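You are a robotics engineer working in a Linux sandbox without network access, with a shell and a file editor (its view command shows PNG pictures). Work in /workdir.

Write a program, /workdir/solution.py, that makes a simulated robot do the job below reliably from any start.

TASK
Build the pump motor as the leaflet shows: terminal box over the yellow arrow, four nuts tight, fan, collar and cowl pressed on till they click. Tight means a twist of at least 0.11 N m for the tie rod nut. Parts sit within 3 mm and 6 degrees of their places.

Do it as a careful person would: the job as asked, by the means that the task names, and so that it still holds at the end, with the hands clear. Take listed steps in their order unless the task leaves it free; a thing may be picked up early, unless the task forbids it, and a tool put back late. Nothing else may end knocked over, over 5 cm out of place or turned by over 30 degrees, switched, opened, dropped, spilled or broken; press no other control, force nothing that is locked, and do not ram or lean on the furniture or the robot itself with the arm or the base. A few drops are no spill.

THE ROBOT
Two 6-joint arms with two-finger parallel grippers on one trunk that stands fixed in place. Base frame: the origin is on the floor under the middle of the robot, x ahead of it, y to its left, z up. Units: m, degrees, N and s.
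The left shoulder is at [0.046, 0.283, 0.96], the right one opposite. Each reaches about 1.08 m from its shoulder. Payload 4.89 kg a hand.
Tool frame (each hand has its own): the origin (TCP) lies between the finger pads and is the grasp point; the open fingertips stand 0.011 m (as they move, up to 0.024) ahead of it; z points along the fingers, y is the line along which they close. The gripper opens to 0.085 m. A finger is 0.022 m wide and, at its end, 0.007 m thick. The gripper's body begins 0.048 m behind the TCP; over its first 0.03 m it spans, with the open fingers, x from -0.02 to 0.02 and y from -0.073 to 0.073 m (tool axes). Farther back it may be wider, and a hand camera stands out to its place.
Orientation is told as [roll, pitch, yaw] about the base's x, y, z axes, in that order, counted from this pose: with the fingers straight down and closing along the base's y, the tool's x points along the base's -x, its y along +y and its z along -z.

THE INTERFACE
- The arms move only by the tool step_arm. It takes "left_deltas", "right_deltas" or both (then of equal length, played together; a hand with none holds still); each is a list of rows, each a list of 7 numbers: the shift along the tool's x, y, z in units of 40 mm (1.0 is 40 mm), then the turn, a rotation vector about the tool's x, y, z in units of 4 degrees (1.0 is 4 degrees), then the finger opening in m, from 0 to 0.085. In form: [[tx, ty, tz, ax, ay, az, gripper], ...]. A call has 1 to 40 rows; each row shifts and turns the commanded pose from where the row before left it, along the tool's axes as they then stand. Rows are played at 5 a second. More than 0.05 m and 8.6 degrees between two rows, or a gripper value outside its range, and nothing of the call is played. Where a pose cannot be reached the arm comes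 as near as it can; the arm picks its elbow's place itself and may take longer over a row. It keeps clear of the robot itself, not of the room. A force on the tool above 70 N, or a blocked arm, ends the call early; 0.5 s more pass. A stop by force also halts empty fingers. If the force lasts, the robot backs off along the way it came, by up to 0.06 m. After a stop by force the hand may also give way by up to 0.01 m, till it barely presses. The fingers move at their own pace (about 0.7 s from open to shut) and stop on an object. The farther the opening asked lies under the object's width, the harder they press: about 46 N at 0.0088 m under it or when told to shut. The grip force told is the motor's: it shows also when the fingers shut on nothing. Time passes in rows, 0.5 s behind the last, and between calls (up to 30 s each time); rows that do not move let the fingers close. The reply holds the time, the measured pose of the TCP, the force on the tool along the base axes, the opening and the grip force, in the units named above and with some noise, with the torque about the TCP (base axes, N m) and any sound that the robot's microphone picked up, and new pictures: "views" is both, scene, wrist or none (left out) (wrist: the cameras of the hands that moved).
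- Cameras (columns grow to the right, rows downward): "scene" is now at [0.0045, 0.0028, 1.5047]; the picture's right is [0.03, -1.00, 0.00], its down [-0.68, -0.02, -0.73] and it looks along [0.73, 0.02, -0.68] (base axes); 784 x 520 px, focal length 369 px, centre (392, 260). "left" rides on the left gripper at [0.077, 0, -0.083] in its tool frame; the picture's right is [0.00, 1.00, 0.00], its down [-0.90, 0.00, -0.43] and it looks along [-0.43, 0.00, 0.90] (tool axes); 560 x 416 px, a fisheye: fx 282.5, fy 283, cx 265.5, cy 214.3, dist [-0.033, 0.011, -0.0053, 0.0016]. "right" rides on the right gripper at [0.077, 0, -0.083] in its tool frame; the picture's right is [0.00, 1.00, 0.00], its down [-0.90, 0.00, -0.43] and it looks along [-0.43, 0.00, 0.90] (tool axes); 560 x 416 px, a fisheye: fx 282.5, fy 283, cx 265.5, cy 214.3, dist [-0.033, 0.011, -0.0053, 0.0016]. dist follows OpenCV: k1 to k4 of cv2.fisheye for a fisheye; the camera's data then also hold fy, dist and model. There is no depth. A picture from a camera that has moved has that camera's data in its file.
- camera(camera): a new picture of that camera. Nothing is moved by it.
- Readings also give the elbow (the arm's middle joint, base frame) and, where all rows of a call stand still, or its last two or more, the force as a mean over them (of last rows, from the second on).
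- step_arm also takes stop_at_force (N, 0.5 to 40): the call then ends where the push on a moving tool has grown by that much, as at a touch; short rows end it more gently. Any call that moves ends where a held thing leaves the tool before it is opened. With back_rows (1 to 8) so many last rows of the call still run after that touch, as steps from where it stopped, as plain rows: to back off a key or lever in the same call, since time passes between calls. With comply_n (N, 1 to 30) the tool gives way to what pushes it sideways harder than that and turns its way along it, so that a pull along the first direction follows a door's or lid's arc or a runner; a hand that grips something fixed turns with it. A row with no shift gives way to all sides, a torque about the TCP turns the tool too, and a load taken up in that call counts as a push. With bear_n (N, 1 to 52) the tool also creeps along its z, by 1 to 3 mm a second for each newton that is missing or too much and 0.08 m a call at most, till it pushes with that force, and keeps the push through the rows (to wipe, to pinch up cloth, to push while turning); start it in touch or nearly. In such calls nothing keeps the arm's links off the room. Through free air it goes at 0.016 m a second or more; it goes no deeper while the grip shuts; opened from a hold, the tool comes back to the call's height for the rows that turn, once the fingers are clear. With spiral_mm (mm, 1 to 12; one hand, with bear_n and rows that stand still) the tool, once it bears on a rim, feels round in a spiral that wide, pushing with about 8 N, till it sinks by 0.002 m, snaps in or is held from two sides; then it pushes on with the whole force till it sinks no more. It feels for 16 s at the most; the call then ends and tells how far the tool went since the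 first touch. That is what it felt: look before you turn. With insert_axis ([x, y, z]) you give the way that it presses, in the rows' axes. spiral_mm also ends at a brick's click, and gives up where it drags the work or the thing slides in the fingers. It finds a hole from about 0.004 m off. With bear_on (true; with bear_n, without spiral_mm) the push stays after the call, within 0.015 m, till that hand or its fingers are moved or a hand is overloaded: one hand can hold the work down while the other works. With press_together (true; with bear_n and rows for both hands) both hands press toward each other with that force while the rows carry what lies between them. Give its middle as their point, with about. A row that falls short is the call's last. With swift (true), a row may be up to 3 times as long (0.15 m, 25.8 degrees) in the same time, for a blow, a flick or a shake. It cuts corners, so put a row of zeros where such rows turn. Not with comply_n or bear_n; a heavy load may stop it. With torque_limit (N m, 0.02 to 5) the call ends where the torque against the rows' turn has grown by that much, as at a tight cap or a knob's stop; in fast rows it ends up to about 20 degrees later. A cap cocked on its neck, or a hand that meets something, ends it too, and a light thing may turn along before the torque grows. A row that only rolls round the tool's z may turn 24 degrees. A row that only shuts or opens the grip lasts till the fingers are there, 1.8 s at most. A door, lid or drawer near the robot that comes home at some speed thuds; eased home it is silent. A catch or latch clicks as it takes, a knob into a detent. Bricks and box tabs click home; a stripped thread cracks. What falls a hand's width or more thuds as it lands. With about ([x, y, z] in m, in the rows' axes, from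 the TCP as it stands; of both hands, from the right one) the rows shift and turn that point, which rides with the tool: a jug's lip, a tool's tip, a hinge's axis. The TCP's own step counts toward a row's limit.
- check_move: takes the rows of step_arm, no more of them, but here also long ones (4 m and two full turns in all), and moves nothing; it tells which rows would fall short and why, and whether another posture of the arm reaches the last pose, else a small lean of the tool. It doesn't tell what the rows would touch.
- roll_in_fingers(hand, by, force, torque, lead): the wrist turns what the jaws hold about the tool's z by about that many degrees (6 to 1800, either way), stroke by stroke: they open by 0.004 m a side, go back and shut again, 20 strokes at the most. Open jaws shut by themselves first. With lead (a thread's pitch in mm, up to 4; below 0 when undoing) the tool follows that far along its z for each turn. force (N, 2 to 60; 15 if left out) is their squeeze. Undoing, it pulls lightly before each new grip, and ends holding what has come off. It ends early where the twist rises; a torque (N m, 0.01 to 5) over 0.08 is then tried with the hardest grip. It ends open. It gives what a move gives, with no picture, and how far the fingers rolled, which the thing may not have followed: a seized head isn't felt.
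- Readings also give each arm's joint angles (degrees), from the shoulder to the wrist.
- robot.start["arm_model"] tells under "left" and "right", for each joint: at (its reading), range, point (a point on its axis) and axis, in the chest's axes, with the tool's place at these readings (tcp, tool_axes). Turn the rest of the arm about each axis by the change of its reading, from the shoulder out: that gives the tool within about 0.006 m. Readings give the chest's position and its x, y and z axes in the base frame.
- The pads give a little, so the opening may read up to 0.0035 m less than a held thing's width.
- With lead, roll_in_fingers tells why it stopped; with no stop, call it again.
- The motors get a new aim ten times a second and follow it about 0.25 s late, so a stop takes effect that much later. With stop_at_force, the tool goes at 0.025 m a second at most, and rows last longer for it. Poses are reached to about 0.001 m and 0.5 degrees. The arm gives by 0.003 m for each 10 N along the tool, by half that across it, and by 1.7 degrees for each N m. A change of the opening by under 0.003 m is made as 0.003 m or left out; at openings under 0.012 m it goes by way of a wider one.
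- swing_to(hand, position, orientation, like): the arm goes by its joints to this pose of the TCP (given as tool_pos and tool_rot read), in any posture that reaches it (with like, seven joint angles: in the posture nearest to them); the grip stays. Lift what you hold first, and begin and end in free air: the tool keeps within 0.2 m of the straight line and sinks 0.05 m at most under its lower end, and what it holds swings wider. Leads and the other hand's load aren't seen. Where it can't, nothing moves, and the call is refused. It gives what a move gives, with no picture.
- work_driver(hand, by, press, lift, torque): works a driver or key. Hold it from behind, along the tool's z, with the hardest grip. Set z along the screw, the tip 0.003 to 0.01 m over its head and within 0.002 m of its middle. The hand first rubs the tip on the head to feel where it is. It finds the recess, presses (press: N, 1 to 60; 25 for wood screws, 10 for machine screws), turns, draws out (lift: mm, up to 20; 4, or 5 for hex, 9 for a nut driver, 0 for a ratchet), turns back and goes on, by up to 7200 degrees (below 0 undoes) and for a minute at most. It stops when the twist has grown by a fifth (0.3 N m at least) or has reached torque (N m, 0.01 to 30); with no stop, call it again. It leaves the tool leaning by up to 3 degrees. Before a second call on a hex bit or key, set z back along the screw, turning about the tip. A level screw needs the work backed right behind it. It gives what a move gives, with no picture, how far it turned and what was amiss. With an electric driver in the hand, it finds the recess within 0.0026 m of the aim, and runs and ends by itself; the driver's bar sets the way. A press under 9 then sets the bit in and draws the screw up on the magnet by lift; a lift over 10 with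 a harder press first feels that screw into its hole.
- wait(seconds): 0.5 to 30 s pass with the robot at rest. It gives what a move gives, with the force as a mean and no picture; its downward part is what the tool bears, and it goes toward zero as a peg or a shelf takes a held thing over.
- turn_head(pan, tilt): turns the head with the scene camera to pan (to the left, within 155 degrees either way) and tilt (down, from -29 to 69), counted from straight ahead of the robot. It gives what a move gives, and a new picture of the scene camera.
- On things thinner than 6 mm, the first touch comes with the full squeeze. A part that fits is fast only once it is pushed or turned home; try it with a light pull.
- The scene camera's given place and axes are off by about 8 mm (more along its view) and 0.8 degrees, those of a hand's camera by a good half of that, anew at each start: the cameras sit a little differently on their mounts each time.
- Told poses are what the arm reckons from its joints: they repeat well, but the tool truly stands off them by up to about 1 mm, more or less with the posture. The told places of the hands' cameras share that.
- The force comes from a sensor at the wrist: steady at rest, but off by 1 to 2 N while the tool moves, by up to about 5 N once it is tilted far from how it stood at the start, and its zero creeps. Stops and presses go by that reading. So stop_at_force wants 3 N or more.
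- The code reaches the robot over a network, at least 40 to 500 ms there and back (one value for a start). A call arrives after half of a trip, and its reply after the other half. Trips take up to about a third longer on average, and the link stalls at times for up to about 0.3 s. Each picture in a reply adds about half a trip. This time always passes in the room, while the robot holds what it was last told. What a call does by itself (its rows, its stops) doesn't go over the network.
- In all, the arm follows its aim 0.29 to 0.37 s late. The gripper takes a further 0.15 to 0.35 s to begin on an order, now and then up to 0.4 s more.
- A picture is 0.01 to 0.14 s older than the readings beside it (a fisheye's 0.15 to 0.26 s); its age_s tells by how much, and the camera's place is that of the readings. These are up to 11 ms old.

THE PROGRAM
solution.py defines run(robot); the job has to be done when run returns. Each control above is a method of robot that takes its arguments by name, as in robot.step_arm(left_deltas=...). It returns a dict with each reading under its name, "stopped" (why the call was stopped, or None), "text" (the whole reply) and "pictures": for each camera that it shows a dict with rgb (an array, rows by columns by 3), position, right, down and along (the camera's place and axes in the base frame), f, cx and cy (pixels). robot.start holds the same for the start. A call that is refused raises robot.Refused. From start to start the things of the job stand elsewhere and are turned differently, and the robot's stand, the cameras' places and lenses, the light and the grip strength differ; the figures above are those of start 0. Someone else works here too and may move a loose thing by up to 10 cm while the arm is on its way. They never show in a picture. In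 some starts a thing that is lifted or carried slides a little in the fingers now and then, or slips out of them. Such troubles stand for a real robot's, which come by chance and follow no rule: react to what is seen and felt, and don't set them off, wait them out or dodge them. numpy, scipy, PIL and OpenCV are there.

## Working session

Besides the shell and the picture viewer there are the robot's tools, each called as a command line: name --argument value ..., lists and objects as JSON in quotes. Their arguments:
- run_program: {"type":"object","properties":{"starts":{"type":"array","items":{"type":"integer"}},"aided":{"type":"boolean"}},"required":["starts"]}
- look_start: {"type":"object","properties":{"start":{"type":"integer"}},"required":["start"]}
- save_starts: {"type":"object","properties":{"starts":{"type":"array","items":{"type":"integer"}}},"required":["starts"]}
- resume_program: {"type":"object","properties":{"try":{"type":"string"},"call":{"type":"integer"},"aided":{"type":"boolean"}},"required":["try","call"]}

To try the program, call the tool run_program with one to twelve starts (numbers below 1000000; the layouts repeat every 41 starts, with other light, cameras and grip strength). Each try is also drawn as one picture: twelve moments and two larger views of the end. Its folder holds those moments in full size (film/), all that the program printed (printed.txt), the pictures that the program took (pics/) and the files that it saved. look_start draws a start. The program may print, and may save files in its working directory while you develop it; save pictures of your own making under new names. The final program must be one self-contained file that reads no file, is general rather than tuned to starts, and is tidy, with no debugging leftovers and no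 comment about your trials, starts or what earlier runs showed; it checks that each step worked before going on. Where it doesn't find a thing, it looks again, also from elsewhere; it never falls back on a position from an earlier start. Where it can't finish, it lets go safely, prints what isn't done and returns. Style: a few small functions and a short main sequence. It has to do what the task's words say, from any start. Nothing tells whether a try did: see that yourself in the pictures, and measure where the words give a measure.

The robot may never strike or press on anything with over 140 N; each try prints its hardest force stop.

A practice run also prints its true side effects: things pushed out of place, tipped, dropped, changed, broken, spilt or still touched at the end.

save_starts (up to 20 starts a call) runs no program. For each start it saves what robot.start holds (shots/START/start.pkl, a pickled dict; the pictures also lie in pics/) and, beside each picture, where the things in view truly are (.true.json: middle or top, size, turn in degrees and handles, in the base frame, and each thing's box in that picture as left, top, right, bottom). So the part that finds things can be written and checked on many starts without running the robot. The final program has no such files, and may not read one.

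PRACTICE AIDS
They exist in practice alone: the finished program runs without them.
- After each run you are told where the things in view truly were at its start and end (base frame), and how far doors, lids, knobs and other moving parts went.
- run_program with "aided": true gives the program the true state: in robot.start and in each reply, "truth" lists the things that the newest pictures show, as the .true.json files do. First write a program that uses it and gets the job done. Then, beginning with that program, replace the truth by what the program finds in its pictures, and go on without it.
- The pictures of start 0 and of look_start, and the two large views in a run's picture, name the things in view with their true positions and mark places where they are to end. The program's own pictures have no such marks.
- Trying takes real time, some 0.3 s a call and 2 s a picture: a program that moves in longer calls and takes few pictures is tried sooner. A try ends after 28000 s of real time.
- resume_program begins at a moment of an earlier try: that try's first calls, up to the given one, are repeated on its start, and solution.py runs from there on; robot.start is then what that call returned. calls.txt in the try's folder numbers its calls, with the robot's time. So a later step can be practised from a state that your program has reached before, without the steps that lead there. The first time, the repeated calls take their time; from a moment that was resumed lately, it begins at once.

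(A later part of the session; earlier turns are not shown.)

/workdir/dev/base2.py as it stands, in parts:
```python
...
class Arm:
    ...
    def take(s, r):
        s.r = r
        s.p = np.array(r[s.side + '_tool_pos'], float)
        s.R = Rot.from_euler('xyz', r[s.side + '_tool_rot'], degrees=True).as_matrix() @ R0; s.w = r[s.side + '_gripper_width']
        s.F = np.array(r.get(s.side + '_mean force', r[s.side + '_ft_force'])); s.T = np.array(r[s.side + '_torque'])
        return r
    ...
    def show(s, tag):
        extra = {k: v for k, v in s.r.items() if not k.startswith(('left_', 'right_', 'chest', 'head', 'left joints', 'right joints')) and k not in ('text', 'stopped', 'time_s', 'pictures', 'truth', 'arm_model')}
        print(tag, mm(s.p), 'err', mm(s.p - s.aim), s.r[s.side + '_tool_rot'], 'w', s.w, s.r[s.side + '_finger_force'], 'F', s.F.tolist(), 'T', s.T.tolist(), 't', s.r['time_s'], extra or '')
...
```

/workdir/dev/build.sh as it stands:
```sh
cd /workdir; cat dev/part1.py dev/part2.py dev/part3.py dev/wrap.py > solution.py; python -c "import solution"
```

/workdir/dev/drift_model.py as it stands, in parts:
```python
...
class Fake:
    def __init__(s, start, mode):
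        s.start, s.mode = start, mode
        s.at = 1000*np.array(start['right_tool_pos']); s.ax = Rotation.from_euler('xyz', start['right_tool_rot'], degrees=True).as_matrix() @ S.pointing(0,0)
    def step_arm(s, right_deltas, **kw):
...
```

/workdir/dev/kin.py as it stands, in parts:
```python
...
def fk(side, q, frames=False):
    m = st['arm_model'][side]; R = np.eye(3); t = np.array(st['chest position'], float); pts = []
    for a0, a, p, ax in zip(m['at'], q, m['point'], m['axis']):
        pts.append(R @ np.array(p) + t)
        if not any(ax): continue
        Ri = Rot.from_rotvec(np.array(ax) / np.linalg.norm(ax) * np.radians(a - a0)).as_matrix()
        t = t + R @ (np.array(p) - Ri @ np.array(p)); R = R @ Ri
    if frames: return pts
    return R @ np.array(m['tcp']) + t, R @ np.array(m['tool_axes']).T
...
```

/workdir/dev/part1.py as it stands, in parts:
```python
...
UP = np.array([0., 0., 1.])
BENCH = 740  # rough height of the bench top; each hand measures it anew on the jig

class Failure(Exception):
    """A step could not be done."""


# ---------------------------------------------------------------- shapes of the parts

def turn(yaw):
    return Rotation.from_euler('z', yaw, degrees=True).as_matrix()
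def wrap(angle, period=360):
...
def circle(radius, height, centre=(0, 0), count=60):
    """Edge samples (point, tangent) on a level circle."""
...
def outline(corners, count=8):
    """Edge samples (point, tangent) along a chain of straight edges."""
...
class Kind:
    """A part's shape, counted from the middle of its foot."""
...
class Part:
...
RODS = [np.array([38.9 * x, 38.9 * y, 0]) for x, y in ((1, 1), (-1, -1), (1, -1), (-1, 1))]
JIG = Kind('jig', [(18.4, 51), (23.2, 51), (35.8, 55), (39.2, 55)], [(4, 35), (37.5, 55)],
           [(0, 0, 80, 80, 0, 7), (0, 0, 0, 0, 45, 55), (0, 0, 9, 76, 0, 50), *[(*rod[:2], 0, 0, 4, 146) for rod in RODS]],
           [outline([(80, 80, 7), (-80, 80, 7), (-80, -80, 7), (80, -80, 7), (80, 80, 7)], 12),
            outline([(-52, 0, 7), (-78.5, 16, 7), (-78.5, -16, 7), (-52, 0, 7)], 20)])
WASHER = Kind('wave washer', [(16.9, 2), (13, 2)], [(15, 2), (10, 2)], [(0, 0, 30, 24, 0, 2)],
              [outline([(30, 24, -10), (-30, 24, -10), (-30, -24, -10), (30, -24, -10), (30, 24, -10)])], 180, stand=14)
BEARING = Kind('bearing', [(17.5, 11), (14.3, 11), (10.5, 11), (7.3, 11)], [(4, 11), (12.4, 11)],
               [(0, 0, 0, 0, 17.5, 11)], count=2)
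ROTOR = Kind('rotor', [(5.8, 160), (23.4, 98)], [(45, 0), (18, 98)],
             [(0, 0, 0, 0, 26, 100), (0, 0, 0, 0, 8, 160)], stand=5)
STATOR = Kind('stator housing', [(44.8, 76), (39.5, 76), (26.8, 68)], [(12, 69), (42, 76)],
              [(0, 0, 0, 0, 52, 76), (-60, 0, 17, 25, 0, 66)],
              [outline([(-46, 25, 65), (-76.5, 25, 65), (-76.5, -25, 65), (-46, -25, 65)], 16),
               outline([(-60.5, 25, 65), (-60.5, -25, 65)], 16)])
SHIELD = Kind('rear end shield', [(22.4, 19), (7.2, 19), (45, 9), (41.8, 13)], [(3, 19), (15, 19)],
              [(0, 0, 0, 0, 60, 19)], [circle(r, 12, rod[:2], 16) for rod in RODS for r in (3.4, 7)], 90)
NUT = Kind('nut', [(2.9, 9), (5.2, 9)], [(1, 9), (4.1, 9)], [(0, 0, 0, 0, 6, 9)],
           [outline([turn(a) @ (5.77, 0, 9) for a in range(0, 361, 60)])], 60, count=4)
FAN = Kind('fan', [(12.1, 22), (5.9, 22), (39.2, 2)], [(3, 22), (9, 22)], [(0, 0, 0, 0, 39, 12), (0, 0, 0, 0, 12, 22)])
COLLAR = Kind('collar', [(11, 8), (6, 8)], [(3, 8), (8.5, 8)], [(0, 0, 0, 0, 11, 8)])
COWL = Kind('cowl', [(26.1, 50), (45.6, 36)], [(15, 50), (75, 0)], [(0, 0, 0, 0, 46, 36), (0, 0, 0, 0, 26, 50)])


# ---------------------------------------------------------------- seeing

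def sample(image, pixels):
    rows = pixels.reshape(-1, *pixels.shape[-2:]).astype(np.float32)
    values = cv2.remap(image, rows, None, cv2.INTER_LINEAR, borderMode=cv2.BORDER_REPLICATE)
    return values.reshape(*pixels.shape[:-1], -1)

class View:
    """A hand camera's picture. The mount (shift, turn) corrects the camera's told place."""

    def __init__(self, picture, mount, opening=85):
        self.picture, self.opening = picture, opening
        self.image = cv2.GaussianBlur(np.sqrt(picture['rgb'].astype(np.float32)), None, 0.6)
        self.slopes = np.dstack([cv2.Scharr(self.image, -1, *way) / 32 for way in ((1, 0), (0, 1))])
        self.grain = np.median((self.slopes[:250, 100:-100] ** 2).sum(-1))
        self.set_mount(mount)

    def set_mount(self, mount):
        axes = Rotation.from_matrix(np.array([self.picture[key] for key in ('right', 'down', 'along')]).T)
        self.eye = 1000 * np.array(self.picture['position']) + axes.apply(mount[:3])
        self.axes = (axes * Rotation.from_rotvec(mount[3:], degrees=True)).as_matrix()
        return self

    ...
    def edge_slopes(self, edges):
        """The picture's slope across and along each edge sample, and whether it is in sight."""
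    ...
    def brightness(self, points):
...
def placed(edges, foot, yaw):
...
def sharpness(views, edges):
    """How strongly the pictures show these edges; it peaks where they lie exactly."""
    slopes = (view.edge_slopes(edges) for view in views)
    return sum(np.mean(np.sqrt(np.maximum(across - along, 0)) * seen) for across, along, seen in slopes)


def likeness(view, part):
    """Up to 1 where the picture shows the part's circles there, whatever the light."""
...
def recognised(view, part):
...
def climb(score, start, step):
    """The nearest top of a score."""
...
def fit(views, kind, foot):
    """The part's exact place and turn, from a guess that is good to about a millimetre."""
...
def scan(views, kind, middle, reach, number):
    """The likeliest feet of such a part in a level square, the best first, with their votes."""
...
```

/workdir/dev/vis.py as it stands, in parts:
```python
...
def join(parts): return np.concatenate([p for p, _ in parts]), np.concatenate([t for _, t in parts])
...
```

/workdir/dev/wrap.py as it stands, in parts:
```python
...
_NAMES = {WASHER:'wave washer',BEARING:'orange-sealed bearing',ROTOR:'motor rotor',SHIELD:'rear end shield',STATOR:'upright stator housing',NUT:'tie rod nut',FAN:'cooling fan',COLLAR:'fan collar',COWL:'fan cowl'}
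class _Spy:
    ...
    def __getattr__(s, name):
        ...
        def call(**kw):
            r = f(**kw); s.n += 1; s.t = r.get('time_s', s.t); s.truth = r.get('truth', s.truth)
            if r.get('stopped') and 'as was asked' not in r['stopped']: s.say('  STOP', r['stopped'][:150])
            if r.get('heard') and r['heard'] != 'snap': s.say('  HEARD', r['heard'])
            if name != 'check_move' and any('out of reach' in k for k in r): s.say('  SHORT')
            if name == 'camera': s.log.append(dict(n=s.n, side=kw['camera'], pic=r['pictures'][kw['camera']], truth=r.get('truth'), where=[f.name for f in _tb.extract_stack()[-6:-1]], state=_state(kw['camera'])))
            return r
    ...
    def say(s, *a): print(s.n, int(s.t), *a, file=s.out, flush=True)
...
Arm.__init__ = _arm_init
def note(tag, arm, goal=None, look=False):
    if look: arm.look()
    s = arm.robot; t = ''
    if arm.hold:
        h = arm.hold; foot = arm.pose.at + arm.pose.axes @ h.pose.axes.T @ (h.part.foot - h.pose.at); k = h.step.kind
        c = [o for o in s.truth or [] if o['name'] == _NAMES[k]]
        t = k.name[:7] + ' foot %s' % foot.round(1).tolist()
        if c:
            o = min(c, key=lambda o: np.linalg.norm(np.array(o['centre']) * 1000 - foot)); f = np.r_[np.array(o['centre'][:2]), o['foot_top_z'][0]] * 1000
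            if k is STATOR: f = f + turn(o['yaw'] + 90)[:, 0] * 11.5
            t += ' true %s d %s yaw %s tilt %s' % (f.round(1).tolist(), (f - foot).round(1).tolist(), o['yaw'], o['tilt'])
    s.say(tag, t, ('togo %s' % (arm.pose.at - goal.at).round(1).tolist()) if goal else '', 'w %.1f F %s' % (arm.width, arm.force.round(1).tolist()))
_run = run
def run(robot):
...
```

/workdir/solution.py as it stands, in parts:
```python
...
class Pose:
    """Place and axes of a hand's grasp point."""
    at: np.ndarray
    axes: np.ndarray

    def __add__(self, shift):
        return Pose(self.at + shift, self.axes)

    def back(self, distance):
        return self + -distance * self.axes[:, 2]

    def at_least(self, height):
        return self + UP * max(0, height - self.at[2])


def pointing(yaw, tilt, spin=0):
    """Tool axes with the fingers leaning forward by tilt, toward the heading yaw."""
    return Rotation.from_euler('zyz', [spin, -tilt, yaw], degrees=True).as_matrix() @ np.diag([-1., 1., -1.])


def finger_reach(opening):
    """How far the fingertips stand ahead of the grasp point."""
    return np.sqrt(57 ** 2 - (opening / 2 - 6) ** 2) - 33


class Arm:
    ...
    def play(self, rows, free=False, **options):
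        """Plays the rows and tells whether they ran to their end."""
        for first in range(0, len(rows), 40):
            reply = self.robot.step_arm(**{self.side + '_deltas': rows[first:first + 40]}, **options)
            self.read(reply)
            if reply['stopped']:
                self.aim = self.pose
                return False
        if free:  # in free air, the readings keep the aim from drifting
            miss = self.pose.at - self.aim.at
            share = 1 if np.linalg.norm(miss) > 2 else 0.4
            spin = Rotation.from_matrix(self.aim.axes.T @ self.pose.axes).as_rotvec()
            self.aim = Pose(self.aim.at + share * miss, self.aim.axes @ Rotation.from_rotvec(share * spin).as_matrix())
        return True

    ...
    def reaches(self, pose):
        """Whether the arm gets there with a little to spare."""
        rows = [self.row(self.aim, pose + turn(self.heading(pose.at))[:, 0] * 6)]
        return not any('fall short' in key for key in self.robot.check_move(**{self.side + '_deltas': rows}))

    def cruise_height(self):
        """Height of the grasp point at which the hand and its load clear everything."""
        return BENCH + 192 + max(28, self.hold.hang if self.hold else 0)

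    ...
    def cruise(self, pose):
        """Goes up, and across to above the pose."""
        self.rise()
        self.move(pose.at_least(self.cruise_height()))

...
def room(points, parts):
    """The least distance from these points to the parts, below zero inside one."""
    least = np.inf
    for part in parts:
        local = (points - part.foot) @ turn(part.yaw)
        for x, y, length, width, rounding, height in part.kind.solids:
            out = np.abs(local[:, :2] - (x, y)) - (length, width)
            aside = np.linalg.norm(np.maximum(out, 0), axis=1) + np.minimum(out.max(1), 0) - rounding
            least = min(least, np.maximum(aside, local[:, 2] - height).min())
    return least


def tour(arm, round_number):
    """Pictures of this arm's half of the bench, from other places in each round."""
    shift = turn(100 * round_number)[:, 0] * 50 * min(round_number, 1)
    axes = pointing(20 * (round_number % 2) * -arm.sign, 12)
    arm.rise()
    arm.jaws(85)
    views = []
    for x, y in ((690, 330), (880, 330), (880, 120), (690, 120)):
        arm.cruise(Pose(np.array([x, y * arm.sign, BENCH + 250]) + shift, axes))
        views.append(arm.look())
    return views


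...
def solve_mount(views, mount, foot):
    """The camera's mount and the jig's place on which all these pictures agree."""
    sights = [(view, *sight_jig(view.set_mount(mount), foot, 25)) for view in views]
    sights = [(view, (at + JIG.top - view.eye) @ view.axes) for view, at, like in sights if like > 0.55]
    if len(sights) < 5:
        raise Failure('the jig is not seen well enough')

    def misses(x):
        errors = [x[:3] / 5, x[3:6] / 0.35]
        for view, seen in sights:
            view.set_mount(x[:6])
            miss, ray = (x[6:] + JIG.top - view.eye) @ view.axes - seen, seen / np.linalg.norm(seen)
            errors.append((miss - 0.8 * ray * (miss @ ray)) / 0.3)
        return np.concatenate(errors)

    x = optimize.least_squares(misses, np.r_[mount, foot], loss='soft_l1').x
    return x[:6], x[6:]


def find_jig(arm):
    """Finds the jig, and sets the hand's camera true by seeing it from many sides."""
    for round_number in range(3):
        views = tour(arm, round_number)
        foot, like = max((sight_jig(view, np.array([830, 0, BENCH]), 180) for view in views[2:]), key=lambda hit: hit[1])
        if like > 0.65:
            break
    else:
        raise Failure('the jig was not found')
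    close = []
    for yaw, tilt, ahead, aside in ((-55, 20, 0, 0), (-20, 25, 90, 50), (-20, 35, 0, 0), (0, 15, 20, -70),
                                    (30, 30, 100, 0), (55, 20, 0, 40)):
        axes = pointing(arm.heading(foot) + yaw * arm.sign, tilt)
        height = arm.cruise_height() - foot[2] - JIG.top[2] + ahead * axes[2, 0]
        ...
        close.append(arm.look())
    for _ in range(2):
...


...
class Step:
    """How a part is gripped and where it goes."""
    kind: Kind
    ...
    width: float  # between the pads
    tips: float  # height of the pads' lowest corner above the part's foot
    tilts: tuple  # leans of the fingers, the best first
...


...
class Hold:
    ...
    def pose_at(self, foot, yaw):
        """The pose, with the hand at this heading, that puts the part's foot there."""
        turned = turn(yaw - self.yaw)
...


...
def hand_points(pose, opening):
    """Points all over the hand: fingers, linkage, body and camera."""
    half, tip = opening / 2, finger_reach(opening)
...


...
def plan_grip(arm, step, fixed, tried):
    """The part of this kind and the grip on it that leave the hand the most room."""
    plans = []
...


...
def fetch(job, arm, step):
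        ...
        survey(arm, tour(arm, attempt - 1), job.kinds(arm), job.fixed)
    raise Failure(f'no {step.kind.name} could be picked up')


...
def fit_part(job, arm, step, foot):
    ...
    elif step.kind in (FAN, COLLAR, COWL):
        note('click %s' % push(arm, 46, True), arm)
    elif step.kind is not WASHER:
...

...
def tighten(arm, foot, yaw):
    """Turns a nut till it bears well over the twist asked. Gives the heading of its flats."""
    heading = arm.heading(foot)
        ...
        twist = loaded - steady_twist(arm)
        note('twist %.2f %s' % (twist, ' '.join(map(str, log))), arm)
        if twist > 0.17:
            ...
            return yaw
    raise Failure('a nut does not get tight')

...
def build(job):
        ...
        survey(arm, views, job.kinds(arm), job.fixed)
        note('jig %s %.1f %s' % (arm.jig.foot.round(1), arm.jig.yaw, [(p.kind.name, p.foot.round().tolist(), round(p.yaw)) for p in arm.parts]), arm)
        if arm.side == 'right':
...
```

```bash
cd /workdir; mkdir -p dev/v1; cp dev/part?.py dev/wrap.py dev/v1/; python - <<'EOF'
s = open('dev/part1.py').read()
s = s.replace('''class Failure(Exception):
    """A step could not be done."""
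''', '''class Failure(Exception):
    """A step could not be done."""


class Slip(Failure):
    """A part left the fingers."""
''')
s = s.replace('''COWL = Kind('cowl', [(26.1, 50), (45.6, 36)], [(15, 50), (75, 0)], [(0, 0, 0, 0, 46, 36), (0, 0, 0, 0, 26, 50)])
''', '''COWL = Kind('cowl', [(26.1, 50), (45.6, 36)], [(15, 50), (75, 0)], [(0, 0, 0, 0, 46, 36), (0, 0, 0, 0, 26, 50)])
ROTOR_STAND = Kind('rotor stand', [(25, 50)], [], [(0, 0, 0, 0, 25, 55), (0, 0, 32, 32, 0, 0)])
LARGEST_FIRST = (SHIELD, STATOR, COWL, FAN, ROTOR, BEARING, WASHER, COLLAR, NUT)

# An open finger's outline along the tool's axes, and the hand camera's told place along its own.
FINGER = np.vstack([outline([(10.7, 49.5, 0), (10.7, 49.5, 9)]), outline([(-10.8, 42.8, 6), (-10.8, 42.8, -14)]),
                    outline([(8.6, 49.5, 10.8), (8.6, 42.8, 10.8), (-8.5, 42.8, 10.8)])])
EYE = np.array([0, -33.7, -108.1])
''')
s = s.replace('''    def __init__(self, picture, mount, opening=85):
        self.picture, self.opening = picture, opening
''', '''    def __init__(self, picture, pose, opening, mount):
        self.picture, self.pose, self.opening = picture, pose, opening
''')
s = s.replace("self.eye = 1000 * np.array(self.picture['position']) + axes.apply(mount[:3])", "self.eye = self.pose.at + axes.apply(EYE + mount[:3])")
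open('dev/part1.py', 'w').write(s)
EOF
cat > dev/part2.py <<'EOF'


# ---------------------------------------------------------------- moving

@dataclass
class Pose:
    """Place and axes of a hand's grasp point."""
    at: np.ndarray
    axes: np.ndarray

    def __add__(self, shift):
        return Pose(self.at + shift, self.axes)

    def back(self, distance):
        return self + -distance * self.axes[:, 2]

    def at_height(self, height):
        return self + UP * (height - self.at[2])

    def way_to(self, goal):
        """The shift and the turn, along the tool's axes, that lead to the goal."""
        spin = Rotation.from_matrix(self.axes.T @ goal.axes).as_rotvec(degrees=True)
        return np.array([(goal.at - self.at) @ self.axes, spin])

    def after(self, way):
        return Pose(self.at + self.axes @ way[0], self.axes @ Rotation.from_rotvec(way[1], degrees=True).as_matrix())


def pointing(yaw, tilt, spin=0):
    """Tool axes with the fingers leaning forward by tilt, toward the heading yaw."""
    return Rotation.from_euler('zyz', [spin, -tilt, yaw], degrees=True).as_matrix() @ np.diag([-1., 1., -1.])


def finger_reach(opening):
    """How far the fingertips stand ahead of the grasp point."""
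    return np.sqrt(57 ** 2 - (opening / 2 - 6) ** 2) - 33


class Arm:
    """One arm: the pose it was last told to take (aim), its readings, and what its camera has found."""

    def __init__(self, robot, side):
        self.robot, self.side = robot, side
        self.sign = 1 if side == 'left' else -1
        self.shoulder = 1000 * np.add(robot.start['chest position'], robot.start['arm_model'][side]['point'][0])
        self.mount, self.opening, self.clicked = np.zeros(6), 85, False
        self.jig, self.parts, self.hold = None, [], None
        self.read(robot.start)
        self.aim = self.pose

    def read(self, reply):
        readings = {key[len(self.side) + 1:]: value for key, value in reply.items() if key.startswith(self.side)}
        axes = Rotation.from_euler('xyz', readings['tool_rot'], degrees=True).as_matrix() @ pointing(0, 0)
        self.pose = Pose(1000 * np.array(readings['tool_pos']), axes)
        self.width = 1000 * readings['gripper_width']
        self.force, self.torque = np.array(readings.get('mean force', readings['ft_force'])), readings['torque']
        self.clicked |= 'snap' in str(reply.get('heard'))
        self.stopped = reply['stopped']

    def row(self, way):
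        return [*(way / [[40], [4]]).ravel().tolist(), self.opening / 1000]

    def rows(self, *poses):
        """Rows that carry the aim through these poses, rounded as the robot rounds them."""
        rows = []
        for pose in poses:
            shift, spin = self.aim.way_to(pose)
            way = np.array([shift.round(1), spin.round(2)])
            self.aim = self.aim.after(way)
            rows.append(self.row(way))
        return rows

    def line(self, goal, step=45):
        start, way = self.aim, self.aim.way_to(goal)
        count = int(max(np.linalg.norm(way, axis=1) / (step, 8))) + 1
        return self.rows(*[start.after(way * k / count) for k in range(1, count + 1)])

    def pause(self):
        return self.rows(self.aim)

    def play(self, rows, **options):
        """Plays the rows and tells whether they ran to their end."""
        for first in range(0, len(rows), 40):
            self.read(self.robot.step_arm(**{self.side + '_deltas': rows[first:first + 40]}, **options))
            if self.stopped:
                self.aim = self.pose
                break
        if self.hold and self.width < self.hold.width - 1.3:
            name, self.hold = self.hold.step.kind.name, None
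            raise Slip(f'the {name} slipped out')
        return not self.stopped

    def glide(self, rows, **options):
        """Plays rows that end in free air, where the readings show what the aim is off by."""
        while not self.play(rows, **options):
            return False
        miss = self.aim.way_to(self.pose)
        self.aim = self.aim.after(miss * (1 if np.linalg.norm(miss[0]) > 2 else 0.4))
        return True

    def move(self, goal, step=45):
        while not self.glide(self.line(goal, step) + self.pause()):
            if 'left the tool' not in self.stopped:
                raise Failure(f'the {self.side} arm is blocked')

    def feel(self, goal, step=5):
        """Moves slowly, stops at a touch, and tells whether the way was free."""
        return self.glide(self.line(goal, step), stop_at_force=6)

    def jaws(self, opening):
        self.opening = min(opening, 85)
        self.play(self.pause())

    def look(self):
        self.play(self.pause())
        return View(self.robot.camera(camera=self.side)['pictures'][self.side], self.pose, self.width, self.mount)

    def heading(self, point):
        return np.degrees(np.arctan2(*(point - self.shoulder)[1::-1]))

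    def reaches(self, pose):
        """Whether the arm gets there with a little to spare."""
        rows = [self.row(self.aim.way_to(pose + turn(self.heading(pose.at))[:, 0] * 6))]
        return not any('fall short' in key for key in self.robot.check_move(**{self.side + '_deltas': rows}))

    def cruise_height(self):
        """Height of the grasp point at which the hand and its load clear everything."""
        return BENCH + 192 + max(28, self.hold.hang if self.hold else 0)

    def rise(self):
        if self.aim.at[2] < self.cruise_height() - 1:
            self.move(self.aim.at_height(self.cruise_height()), 25)

    def cruise(self, pose):
        """Goes up, and across to above the pose."""
        self.rise()
        self.move(pose.at_height(max(pose.at[2], self.cruise_height())))

    def park(self):
        self.cruise(Pose(np.array([520, 330 * self.sign, BENCH + 300.]), pointing(0, 0)))


# ---------------------------------------------------------------- finding

def room(points, parts):
    """The least distance from these points to the parts, below zero inside one."""
    least = np.inf
    for part in parts:
        local = (points - part.foot) @ turn(part.yaw)
        for x, y, length, width, rounding, height in part.kind.solids:
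            out = np.abs(local[:, :2] - (x, y)) - (length, width)
            aside = np.linalg.norm(np.maximum(out, 0), axis=1) + np.minimum(out.max(1), 0) - rounding
            least = min(least, np.maximum(aside, local[:, 2] - height).min())
    return least


def tour(arm, round_number):
    """Pictures of this arm's half of the bench, from other places in each round."""
    shift = turn(100 * round_number)[:, 0] * 50 * min(round_number, 1)
    axes = pointing(20 * (round_number % 2) * -arm.sign, 12)
    arm.rise()
    arm.jaws(85)
    views = []
    for x, y in ((690, 330), (880, 330), (880, 120), (690, 120)):
        arm.cruise(Pose(np.array([x, y * arm.sign, BENCH + 250]) + shift, axes))
        views.append(arm.look())
    return views


def sight_jig(view, foot, reach):
    """The jig as one picture shows it."""
    ray = foot + JIG.top - view.eye
    ray /= np.linalg.norm(ray)
    hits = [scan([view], JIG, foot + depth * ray, reach, 1)[0] for depth in (-8, 0, 8)]
    foot, _ = max(hits, key=lambda hit: hit[1])
    ways = np.array([*view.axes.T[:2], 4 * ray])
    shift = climb(lambda x: sharpness([view], placed(JIG.circles, foot + x @ ways, 0)), np.zeros(3), 0.5) @ ways
    return Part(JIG, foot + shift)


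def sight_finger(view, side):
    """Where the middle of an open finger is, and where the picture shows it."""
    edges = placed(FINGER * (1, side, 1) @ view.pose.axes.T, view.pose.at, 0)
    ways, middle = view.axes.T[:2], edges[:, 0].mean(0)

    def score(x):
        across, along, _ = view.edge_slopes(placed(edges, x @ ways, 0))
        return np.sqrt(np.maximum(across - along, 0)).sum()

    return middle, middle + climb(score, max(np.mgrid[-4:4:17j, -4:4:17j].reshape(2, -1).T, key=score), 0.3) @ ways


def solve_mount(views, mount, foot, fingers):
    """The camera's mount and the jig's place on which all these pictures agree."""
    jigs = [(view, sight_jig(view.set_mount(mount), foot, 25)) for view in views]
    sights = [(view, None, jig.foot + JIG.top) for view, jig in jigs if likeness(view, jig) > 0.55]
    if len(sights) < 5:
        raise Failure('the jig is not seen well enough')
    sights += [(view, *sight_finger(view, side)) for view in views for side in fingers]
    sights = [(view, known, (shown - view.eye) @ view.axes) for view, known, shown in sights]

    def misses(x):
        errors = [x[:3] / 5, x[3:6] / 0.35]
        for view, known, shown in sights:
            point = (x[6:] + JIG.top if known is None else known) - view.set_mount(x[:6]).eye
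            miss, ray = point @ view.axes - shown, shown / np.linalg.norm(shown)
            errors.append((miss - 0.9 * ray * (miss @ ray)) / 0.3)
        return np.concatenate(errors)

    x = optimize.least_squares(misses, np.r_[mount, foot], loss='soft_l1').x
    return x[:6], x[6:]


def find_jig(arm):
    """Finds the jig and sets the hand's camera true on it. Gives the pictures of the bench."""
    for round_number in range(3):
        views = tour(arm, round_number)
        jigs = [(view, sight_jig(view, np.array([830, 0, BENCH]), 180)) for view in views[2:]]
        view, jig = max(jigs, key=lambda sight: likeness(*sight))
        if likeness(view, jig) > 0.65:
            break
    else:
        raise Failure('the jig was not found')
    close, foot = [], jig.foot
    for yaw, tilt, ahead, aside in ((-55, 20, 0, 0), (-20, 25, 90, 50), (-20, 35, 0, 0), (0, 15, 20, -70),
                                    (30, 30, 100, 0), (55, 20, 0, 40)):
        axes = pointing(arm.heading(foot) + yaw * arm.sign, tilt)
        height = arm.cruise_height() - foot[2] - JIG.top[2] + ahead * axes[2, 0]
        arm.cruise(Pose(foot + JIG.top - axes @ (ahead, aside, height / -axes[2, 2]), axes))
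        close.append(arm.look())
    for fingers in ((), (1, -1)):
        arm.mount, foot = solve_mount(views[2:] + close, arm.mount, foot, fingers)
    arm.jig = Part(JIG, foot, fit([view.set_mount(arm.mount) for view in close], JIG, foot).yaw)
    return [view.set_mount(arm.mount) for view in views]


def survey(job, arm, views):
    """Notes the loose parts in these pictures that the arm has still to fit."""
    wanted = [step.kind for step in job.todo if step.side == arm.side]
    arm.parts = []
    for kind in (kind for kind in LARGEST_FIRST if kind in wanted):
        middle = np.array([830, 220 * arm.sign, arm.jig.foot[2] + kind.stand])
        for foot, _ in scan(views, kind, middle, 300, 2 * kind.count + 3):
            if room(np.array([foot + UP * 9]), job.fixed + arm.parts) > 0:
                part = fit(views, kind, foot)
                if abs(part.foot[2] - foot[2]) < 10 and any(recognised(view, part) for view in views):
                    arm.parts.append(part)
    note('survey %s' % [(p.kind.name[:6], *p.foot.round().astype(int).tolist(), round(p.yaw)) for p in arm.parts], arm)
EOF
sed -i 's/        while not self.play(rows, \*\*options):/        if not self.play(rows, **options):/' dev/part2.py
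cat > dev/part3.py <<'EOF'


# ---------------------------------------------------------------- gripping

LAST_LOOK = 45  # how far short of a grip the hand stops to measure the part


@dataclass(eq=False)
class Step:
    """How a part is gripped and where it goes."""
    kind: Kind
    side: str
    width: float  # between the pads
    tips: float  # height of the pads' lowest corner above the part's foot
    tilts: tuple  # leans of the fingers, the best first
    seat: np.ndarray  # place of the part's foot on the jig
    slack: float  # how far above that it may stop and still be on its way in
    finish: callable  # brings it home, lets go, and tells whether it is home
    squeeze: float = 0  # opening asked for while it is held


@dataclass
class Hold:
    """A grip: the part as it stood on the bench, and the hand's pose, heading, lean and opening there."""
    step: Step
    part: Part
    pose: Pose
    yaw: float
    tilt: float
    width: float = 0

    @property
    def hang(self):
        return self.pose.at[2] - self.part.foot[2]

    def pose_at(self, foot, yaw):
        """The pose, with the hand at this heading, that puts the part's foot there."""
        turned = turn(yaw - self.yaw)
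        return Pose(foot + turned @ (self.pose.at - self.part.foot), turned @ self.pose.axes)


def grip_pose(step, foot, yaw, tilt):
    axes = pointing(yaw, tilt)
    if step.kind is STATOR:  # hooked by its rim, one finger inside and one on the terminal box
        tips = foot + turn(yaw) @ (-36.1, 0, step.tips) + 21.3 * axes[:, 0]
        return Pose(tips, pointing(yaw, tilt, 90)).back(finger_reach(step.width))
    behind = np.interp(tilt, (0, 10, 25, 33), (11, 5, 3, 1.5))
    return Pose(foot + turn(yaw) @ (-behind, 0, step.tips) - 11 * axes[:, 0], axes).back(finger_reach(step.width))


def hand_points(pose, opening):
    """Points all over the hand: fingers, linkage, body and camera."""
    half, tip = opening / 2, finger_reach(opening)
    boxes = [(-11, 11, half, half + 7, tip - 12, tip), (-11, 11, half, half + 14, -15, tip - 12),
             (-15, 15, half, half + 28, -45, -15), (-19, 19, 0, max(62, half + 28), -95, -45),
             (-38, 38, 0, 38, -200, -95), (38, 98, 0, 22, -115, -83)]
    points = np.vstack([np.mgrid[x0:x1:6j, y0:y1:6j, z0:z1:6j].reshape(3, -1).T for x0, x1, y0, y1, z0, z1 in boxes])
    return np.vstack([points, points * (1, -1, 1)]) @ pose.axes.T + pose.at


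def grip_headings(arm, part):
    heading = arm.heading(part.foot)
    if part.kind in (STATOR, WASHER, NUT):
        return [yaw for yaw in part.yaw + part.kind.period * np.arange(-3, 4) if abs(yaw - heading) < 100]
    return heading + np.arange(-90, 91, 15)


def plan_grip(job, arm, step, tried):
    """The part of this kind and the grip on it that leave the hand the most room."""
    plans = []
    for part in (part for part in arm.parts if part.kind is step.kind):
        others = job.fixed + [other for other in arm.parts if other is not part]
        for rank, tilt in enumerate(step.tilts):
            for yaw in grip_headings(arm, part):
                pose = grip_pose(step, part.foot, yaw, tilt)
                clear = min(room(hand_points(pose.back(back), step.width + 12), others) for back in (0, LAST_LOOK))
                misses = sum(np.linalg.norm(part.foot - old.part.foot) < 10 and abs(yaw - old.yaw) < 25 for old in tried)
                merit = min(clear, 15) - abs(yaw - arm.heading(part.foot)) / 20 - 5 * rank - 8 * misses
                if clear > -2:
                    plans.append((merit, Hold(step, part, pose, yaw, tilt)))
    for _, plan in sorted(plans, key=lambda plan: -plan[0]):
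        if arm.reaches(plan.pose) and arm.reaches(plan.pose.at_height(arm.cruise_height() + plan.hang - 28)):
            return plan
    return None


def inspect(arm, part, pose):
    """Measures a part from above and again close up. None where it is no longer there."""
    views, foot = [], part.foot
    arm.cruise(pose)
    while len(views) < 2:
        if views and not arm.feel(pose):
            return None
        views.append(arm.look())
        foot, _ = scan(views[-1:], part.kind, foot, 8, 1)[0]
        if likeness(views[-1], Part(part.kind, foot)) < 0.45:
            return None
    seen = fit(views, part.kind, foot)
    if any(likeness(view, seen) < 0.55 for view in views):
        return None
    too_low = arm.jig.foot[2] + part.kind.stand - seen.foot[2]
    if abs(too_low) < 5:  # the bench's height tells the depth as well as the pictures do
        ray = seen.foot + part.kind.top - views[-1].eye
        seen.foot += ray / ray[2] * too_low / 2
    return seen


def release(arm, step):
    arm.hold = None
    arm.jaws(step.width + 8)
    arm.move(arm.aim.back(12), 6)


def take(arm, plan):
    """Measures the planned part close up, grips it, and tells whether it is in the fingers."""
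    step = plan.step
    arm.rise()
    arm.jaws(step.width + 12)
    part = inspect(arm, plan.part, plan.pose.back(LAST_LOOK))
    if part is None:
        return False
    yaw = min(grip_headings(arm, part), key=lambda yaw: abs(yaw - plan.yaw))
    pose = grip_pose(step, part.foot, yaw, plan.tilt)
    arm.move(pose.back(LAST_LOOK - 10))
    if not arm.feel(pose):
        return False
    arm.jaws(step.squeeze)
    if abs(arm.width - step.width) > 1.5:
        release(arm, step)
        return False
    part.foot += pose.axes[:, 1] * pose.way_to(arm.pose)[0, 1]  # the fingers draw it to their middle
    arm.hold = Hold(step, part, arm.pose, yaw, plan.tilt, arm.width)
    arm.parts.remove(plan.part)
    note('gripped', arm)
    arm.move(arm.aim + UP * 20, 10)
    return True


def fetch(job, arm, step):
    """Picks up a part for this step, and looks round again where it is not to be had."""
    tried = []
    for round_number in range(5):
        plan = plan_grip(job, arm, step, tried)
        if plan:
            if take(arm, plan):
                return
            tried.append(plan)
        note('miss %s' % (plan and (plan.part.foot.round(), plan.yaw),), arm)
        survey(job, arm, tour(arm, round_number))
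    raise Failure(f'no {step.kind.name} could be picked up')


def carry(arm, goal):
    """Brings the held part to above the goal."""
    if arm.hold.step.kind is not ROTOR:
        arm.cruise(goal)
        return
    height = arm.hold.pose.at[2] + 62  # too long to lift over the tie rods, it passes between two of them
    gates = [arm.jig.foot + turn(arm.jig.yaw + angle)[:, 0] * 125 for angle in (0, 90, 180, 270)]
    gate = min(gates, key=lambda gate: np.linalg.norm(gate - arm.hold.part.foot))
    arm.move(arm.aim.at_height(height), 15)
    arm.move(Pose(gate, goal.axes).at_height(height), 20)
    if not arm.feel(goal.at_height(height)):
        raise Failure('the rotor does not pass between the tie rods')


def put_back(arm):
    """Sets the held part down where it was taken."""
    hold = arm.hold
    carry(arm, hold.pose)
    arm.feel(hold.pose, 3)
    release(arm, hold.step)
    arm.parts.append(hold.part)


# ---------------------------------------------------------------- fitting

SEARCH = [np.zeros(3)] + [turn(angle + 30 * (size > 2))[:, 0] * size
                          for size in (1.1, 2.2) for angle in (0, 180, 60, 240, 120, 300)]


def placing_heading(arm, foot):
    hold, heading = arm.hold, arm.heading(foot)
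    if hold.step.kind in (STATOR, SHIELD):  # the terminal box over the arrow, the ears over the tie rods
        return heading + wrap(hold.yaw - hold.part.yaw + arm.jig.yaw - heading, hold.step.kind.period)
    return arm.jig.yaw if arm.side == 'left' else heading


def insert(arm, foot):
    """Lowers the held part toward its seat, feeling round for the way in where it catches."""
    yaw = placing_heading(arm, foot)
    goal = arm.hold.pose_at(foot, yaw)
    carry(arm, goal)
    note('above', arm, goal, look=True)
    for offset in SEARCH:
        spot = goal + turn(yaw) @ offset
        arm.move(spot.at_height(arm.aim.at[2]))
        if arm.aim.at[2] < goal.at[2] + 14 or arm.feel(spot + UP * 10, 4):
            arm.feel(spot, 1.5)
        note('lowered', arm, goal)
        if arm.pose.at[2] < goal.at[2] + arm.hold.step.slack:
            return True
        arm.move(arm.pose + UP * 4)
    return False


def push(arm, force):
    """Presses straight down till this force is reached or something clicks, and eases off."""
    start, rest = arm.aim, arm.force[2]
    for _ in range(20):
        if arm.force[2] - rest > force or arm.clicked:
            break
        arm.play(arm.line(arm.aim + UP * -3) + arm.pause())
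    note('pushed', arm, start)
    arm.move(start.at_height(arm.pose.at[2] + 0.5), 8)


def press_top(arm, step, part):
    """Presses on the part with the fingertips, and tells by their height whether it is home."""
    tips = replace(step, width=24 if step.width > 40 else 14, tips=step.kind.top[2])
    goal = grip_pose(tips, part.foot, *((arm.jig.yaw, 0) if arm.side == 'left' else (arm.heading(part.foot), 25)))
    arm.move(arm.aim.at_height(max(arm.aim.at[2], goal.at[2]) + 12))
    arm.jaws(tips.width)
    arm.move(goal + UP * 20)
    arm.feel(goal + UP * -2, 2)
    push(arm, 40 if arm.side == 'left' else 55)
    note('pressed', arm, goal)
    return arm.clicked or arm.pose.at[2] < goal.at[2] + 2


def drop_in(arm, step, part):
    """Lets the washer go in the mouth of its pocket, and looks whether it lies on the floor of it."""
    release(arm, step)
    part.foot = part.foot - UP * 10.5
    for back in (25, 60):
        arm.move(arm.aim.back(back), 15)
        view = arm.look()
        seen = Part(WASHER, scan([view], WASHER, part.foot, 2, 1)[0][0])
        note('washer %s %.2f %s' % ((seen.foot - part.foot).round(1), likeness(view, seen), [round(float(view.brightness(circle(*band)[:, 0] + seen.foot)), 1) for band in WASHER.shade]), arm)
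        if likeness(view, seen) > 0.6:
            return True
    return False


def set_down(arm, step, part):
    push(arm, 14)
    release(arm, step)
    return True


def press_in(arm, step, part):
    return set_down(arm, step, part) and press_top(arm, step, part)


def click_on(arm, step, part):
    push(arm, 42)
    note('click %s' % arm.clicked, arm)
    release(arm, step)
    return arm.clicked or press_top(arm, step, part)


# ---------------------------------------------------------------- nuts

PITCH = 1


def swing(arm, nut, yaw, pace, turning):
    """Rows that swing the fingers round a nut to this heading, following the thread where they turn it."""
    rows, count = [], int(np.ceil(abs(yaw - nut.yaw) / pace - 0.01))
    for step in np.diff(np.linspace(nut.yaw, yaw, count + 1)):
        nut.yaw += step
        nut.foot = nut.foot + UP * turning * PITCH * step / 360
        rows += arm.rows(grip_pose(NUTS[0], nut.foot, nut.yaw, NUTS[0].tilts[0]))
    return rows


def run_down(arm, step, nut):
    """Spins the nut down its thread, to just short of the shield. The nut's yaw is the hand's heading on it."""
    heading = nut.yaw = arm.heading(nut.foot)
    nut.foot = nut.foot - UP * 0.5
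    for stroke in range(16):
        arm.opening = 16
        rows = arm.pause() + swing(arm, nut, heading + 60, 24, False) + arm.pause()
        arm.opening = 0
        rows += arm.pause() + swing(arm, nut, heading - 60, 20, True) + arm.pause()
        if not arm.play(rows, swift=True) or arm.width < step.width - 1.5:
            release(arm, step)
            raise Slip('a nut did not stay on its tie rod')
        nut.foot[:2] += 0.05 * arm.force[:2]  # the sideways push shows where the tie rod truly is
        note('stroke %s %.2f' % (nut.foot.round(1), twist(arm, nut)), arm, nut=nut, when=stroke % 5 == 0)
    release(arm, step)
    return True


def twist(arm, nut):
    return arm.torque[2] + np.cross(arm.pose.at - nut.foot, arm.force)[2] / 1000


def steady_twist(arm, nut):
    readings = []
    for _ in range(4):
        arm.read(arm.robot.wait(seconds=0.5))
        readings.append(twist(arm, nut))
    return np.mean(readings)


def tighten(arm, nut):
    """Turns a nut till it bears well over the twist asked."""
    heading = arm.heading(nut.foot)
    nut.yaw = heading + 30 + wrap(nut.yaw - heading - 30, 60)
    pose = grip_pose(NUTS[0], nut.foot, nut.yaw, NUTS[0].tilts[0])
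    arm.cruise(pose.back(25))
    arm.move(pose.back(25))
    arm.feel(pose)
    for _ in range(10):
        idle = steady_twist(arm, nut)
        arm.jaws(0)
        narrowest = arm.width
        note('', arm, log=True)
        while nut.yaw > heading - 60 and twist(arm, nut) - idle < 0.24 and arm.width < narrowest + 0.7:
            arm.play(swing(arm, nut, nut.yaw - 6, 6, True))
            narrowest = min(narrowest, arm.width)
            note('%d/%d' % (100 * (twist(arm, nut) - idle), 10 * arm.width - 100), arm, log=True)
        loaded = steady_twist(arm, nut)
        note('F%s' % arm.force.round().tolist(), arm, log=True)
        arm.jaws(18)
        borne = loaded - steady_twist(arm, nut)
        note('twist %.2f' % borne, arm, nut=nut)
        if borne > 0.17:
            nut.yaw += 4  # the pads give, so the nut lags behind them
            arm.move(arm.aim.back(20))
            return
        arm.glide(swing(arm, nut, nut.yaw + 60 * ((heading + 61 - nut.yaw) // 60), 8, False) + arm.pause())
    raise Failure('a nut does not get tight')


# ---------------------------------------------------------------- the job

CORE = [Step(WASHER, 'left', 34, -1, (0,), UP * 52.5, 4, drop_in, squeeze=32),
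        Step(BEARING, 'left', 35, 5, (0,), UP * 43.5, 5.5, press_in),
        Step(ROTOR, 'left', 12, 132, (0,), UP * 18, 6, set_down),
        Step(STATOR, 'right', 40.8, 69.5, (18,), UP * 52, 3.5, set_down, squeeze=20),
        Step(BEARING, 'left', 35, 3, (0, 15), UP * 126, 5, set_down),
        Step(SHIELD, 'left', 45.7, 13.5, (10, 20), UP * 124, 7.5, press_in)]
NUTS = [Step(NUT, 'right', 10, 3, (33,), rod + UP * 142, 1.3, run_down) for rod in RODS]
TOP = [Step(FAN, 'right', 24, 13.5, (25,), UP * 146, 5, click_on),
       Step(COLLAR, 'right', 22, 1.5, (25,), UP * 168.5, 4, click_on),
       Step(COWL, 'right', 52, 38, (30, 38), UP * 133, 6, click_on)]


class Job:
    """The two arms, the one at work, the steps still to do and what stands fixed on the bench."""

    def __init__(self, robot):
        self.arms = {side: Arm(robot, side) for side in ('left', 'right')}
        self.arm, self.todo, self.fixed = self.arms['right'], CORE + NUTS + TOP, []

    def use(self, side):
        """The arm of this side, with the other one out of its way."""
        if self.arm.side != side:
            self.arm.park()
            self.arm = self.arms[side]
        return self.arm


def look_round(job):
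    for side in ('right', 'left'):
        arm = job.use(side)
        views = find_jig(arm)
        job.fixed = [arm.jig]
        note('jig %s %.1f' % (arm.jig.foot.round(1), arm.jig.yaw), arm)
        survey(job, arm, views)


def mount(job, step):
    """Fetches a part and fits it. One that slips out or does not go in is taken up anew."""
    arm = job.use(step.side)
    for _ in range(4):
        part = Part(step.kind, arm.jig.foot + turn(arm.jig.yaw) @ step.seat, arm.jig.yaw)
        try:
            fetch(job, arm, step)
            if step.kind is ROTOR:
                stand = Part(ROTOR_STAND, arm.hold.part.foot)
            arm.clicked = False
            if not insert(arm, part.foot):
                put_back(arm)
                continue
            arm.hold = None
            if not step.finish(arm, step, part):
                raise Failure(f'the {step.kind.name} is not home')
        except Slip as slip:
            print(f'Looking again: {slip}.')
            note('SLIP', arm)
            survey(job, arm, tour(arm, 0))
            continue
        job.fixed += [part, stand] if step.kind is ROTOR else [part]
        job.todo.remove(step)
        return part
    raise Failure(f'the {step.kind.name} could not be fitted')


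def build(job):
    look_round(job)
    for step in CORE:
        mount(job, step)
    nuts = [mount(job, step) for step in NUTS]
    for nut in nuts + nuts:  # crosswise, and all once more
        tighten(job.arm, nut)
    for step in TOP:
        mount(job, step)


def run(robot):
    job = Job(robot)
    try:
        build(job)
        print('Done: the motor is built.')
    except (Failure, robot.Refused) as trouble:
        print(f'Not done: {trouble}. Still to fit:', ', '.join(step.kind.name for step in job.todo))
    try:
        if job.arm.hold:
            put_back(job.arm)
        job.arm.park()
    except (Failure, robot.Refused) as trouble:
        print(f'The hand could not be taken clear: {trouble}.')
EOF
python - <<'EOF'
s = open('/workdir/dev/wrap.py').read()
a = s.index('def note('); b = s.index('_run = run')
s = s[:a] + '''_buf = []
def _true(s, k, foot):
    c = [o for o in s.truth or [] if o['name'] == _NAMES[k]]
    if not c: return ''
    o = min(c, key=lambda o: np.linalg.norm(np.array(o['centre']) * 1000 - foot)); f = np.r_[np.array(o['centre'][:2]), o['foot_top_z'][0]] * 1000
    if k is STATOR: f = f + turn(o['yaw'] + 90)[:, 0] * 11.5
    return 'true %s d %s y%d t%d' % (_f(f, 0), _f(f - foot), o['yaw'], o['tilt'])
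def _f(v, n=1): return '(' + ' '.join('%.*f' % (n, x) for x in v) + ')'
_last = {}
def note(tag, arm, goal=None, look=False, nut=None, when=True, log=False):
    if not when: return
    if log: _buf.append(tag); return
    if look: arm.look()
    s = arm.robot; t = ''
    if arm.hold: _last[arm.side] = arm.hold
    h = arm.hold or (_last.get(arm.side) if tag.split()[0] in ('pushed', 'click', 'pressed', 'SLIP') else None)
    if nut: t = _true(s, NUT, nut.foot) + ' ' + ' '.join(_buf); _buf.clear()
    elif h:
        foot = arm.pose.at + arm.pose.axes @ h.pose.axes.T @ (h.part.foot - h.pose.at); k = h.step.kind
        t = k.name[:6] + ' ' + (_true(s, k, foot) or _f(foot))
    s.say(tag, t, ('togo %s' % _f(arm.pose.at - goal.at)) if goal else '', 'w%.1f F%s' % (arm.width, _f(arm.force, 0)))
''' + s[b:]
s = s.replace("if r.get('heard') and r['heard'] != 'snap': s.say", "if r.get('heard'): s.say")
s = s.replace("if name != 'check_move' and any('out of reach' in k for k in r): s.say('  SHORT')", "if name != 'check_move' and any('out of reach' in k for k in r): s.say('  SHORT', [(k, v) for k, v in r.items() if 'out of reach' in k])")
open('/workdir/dev/wrap.py', 'w').write(s)
EOF
sh dev/build.sh; python -c "
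import pickle; print(list(pickle.load(open('/workdir/shots/4/start.pkl','rb')).keys()))"
```

```text
['stopped', 'text', 'time_s', 'left_tool_pos', 'left_tool_rot', 'left_ft_force', 'left_torque', 'left_gripper_width', 'left_finger_force', 'left_joint angles', 'left_elbow', 'right_tool_pos', 'right_tool_rot', 'right_ft_force', 'right_torque', 'right_gripper_width', 'right_finger_force', 'right_joint angles', 'right_elbow', 'chest position', 'chest axes', 'head pan, tilt', 'pictures', 'arm_model']
```

```bash
cd /workdir; sed -i 's/plan.pose.at_height(arm.cruise_height() + plan.hang - 28)/plan.pose.at_height(arm.cruise_height())/' dev/part3.py; sh dev/build.sh; python -m pyflakes solution.py 2>/dev/null | head
```

```text
(no output)
```

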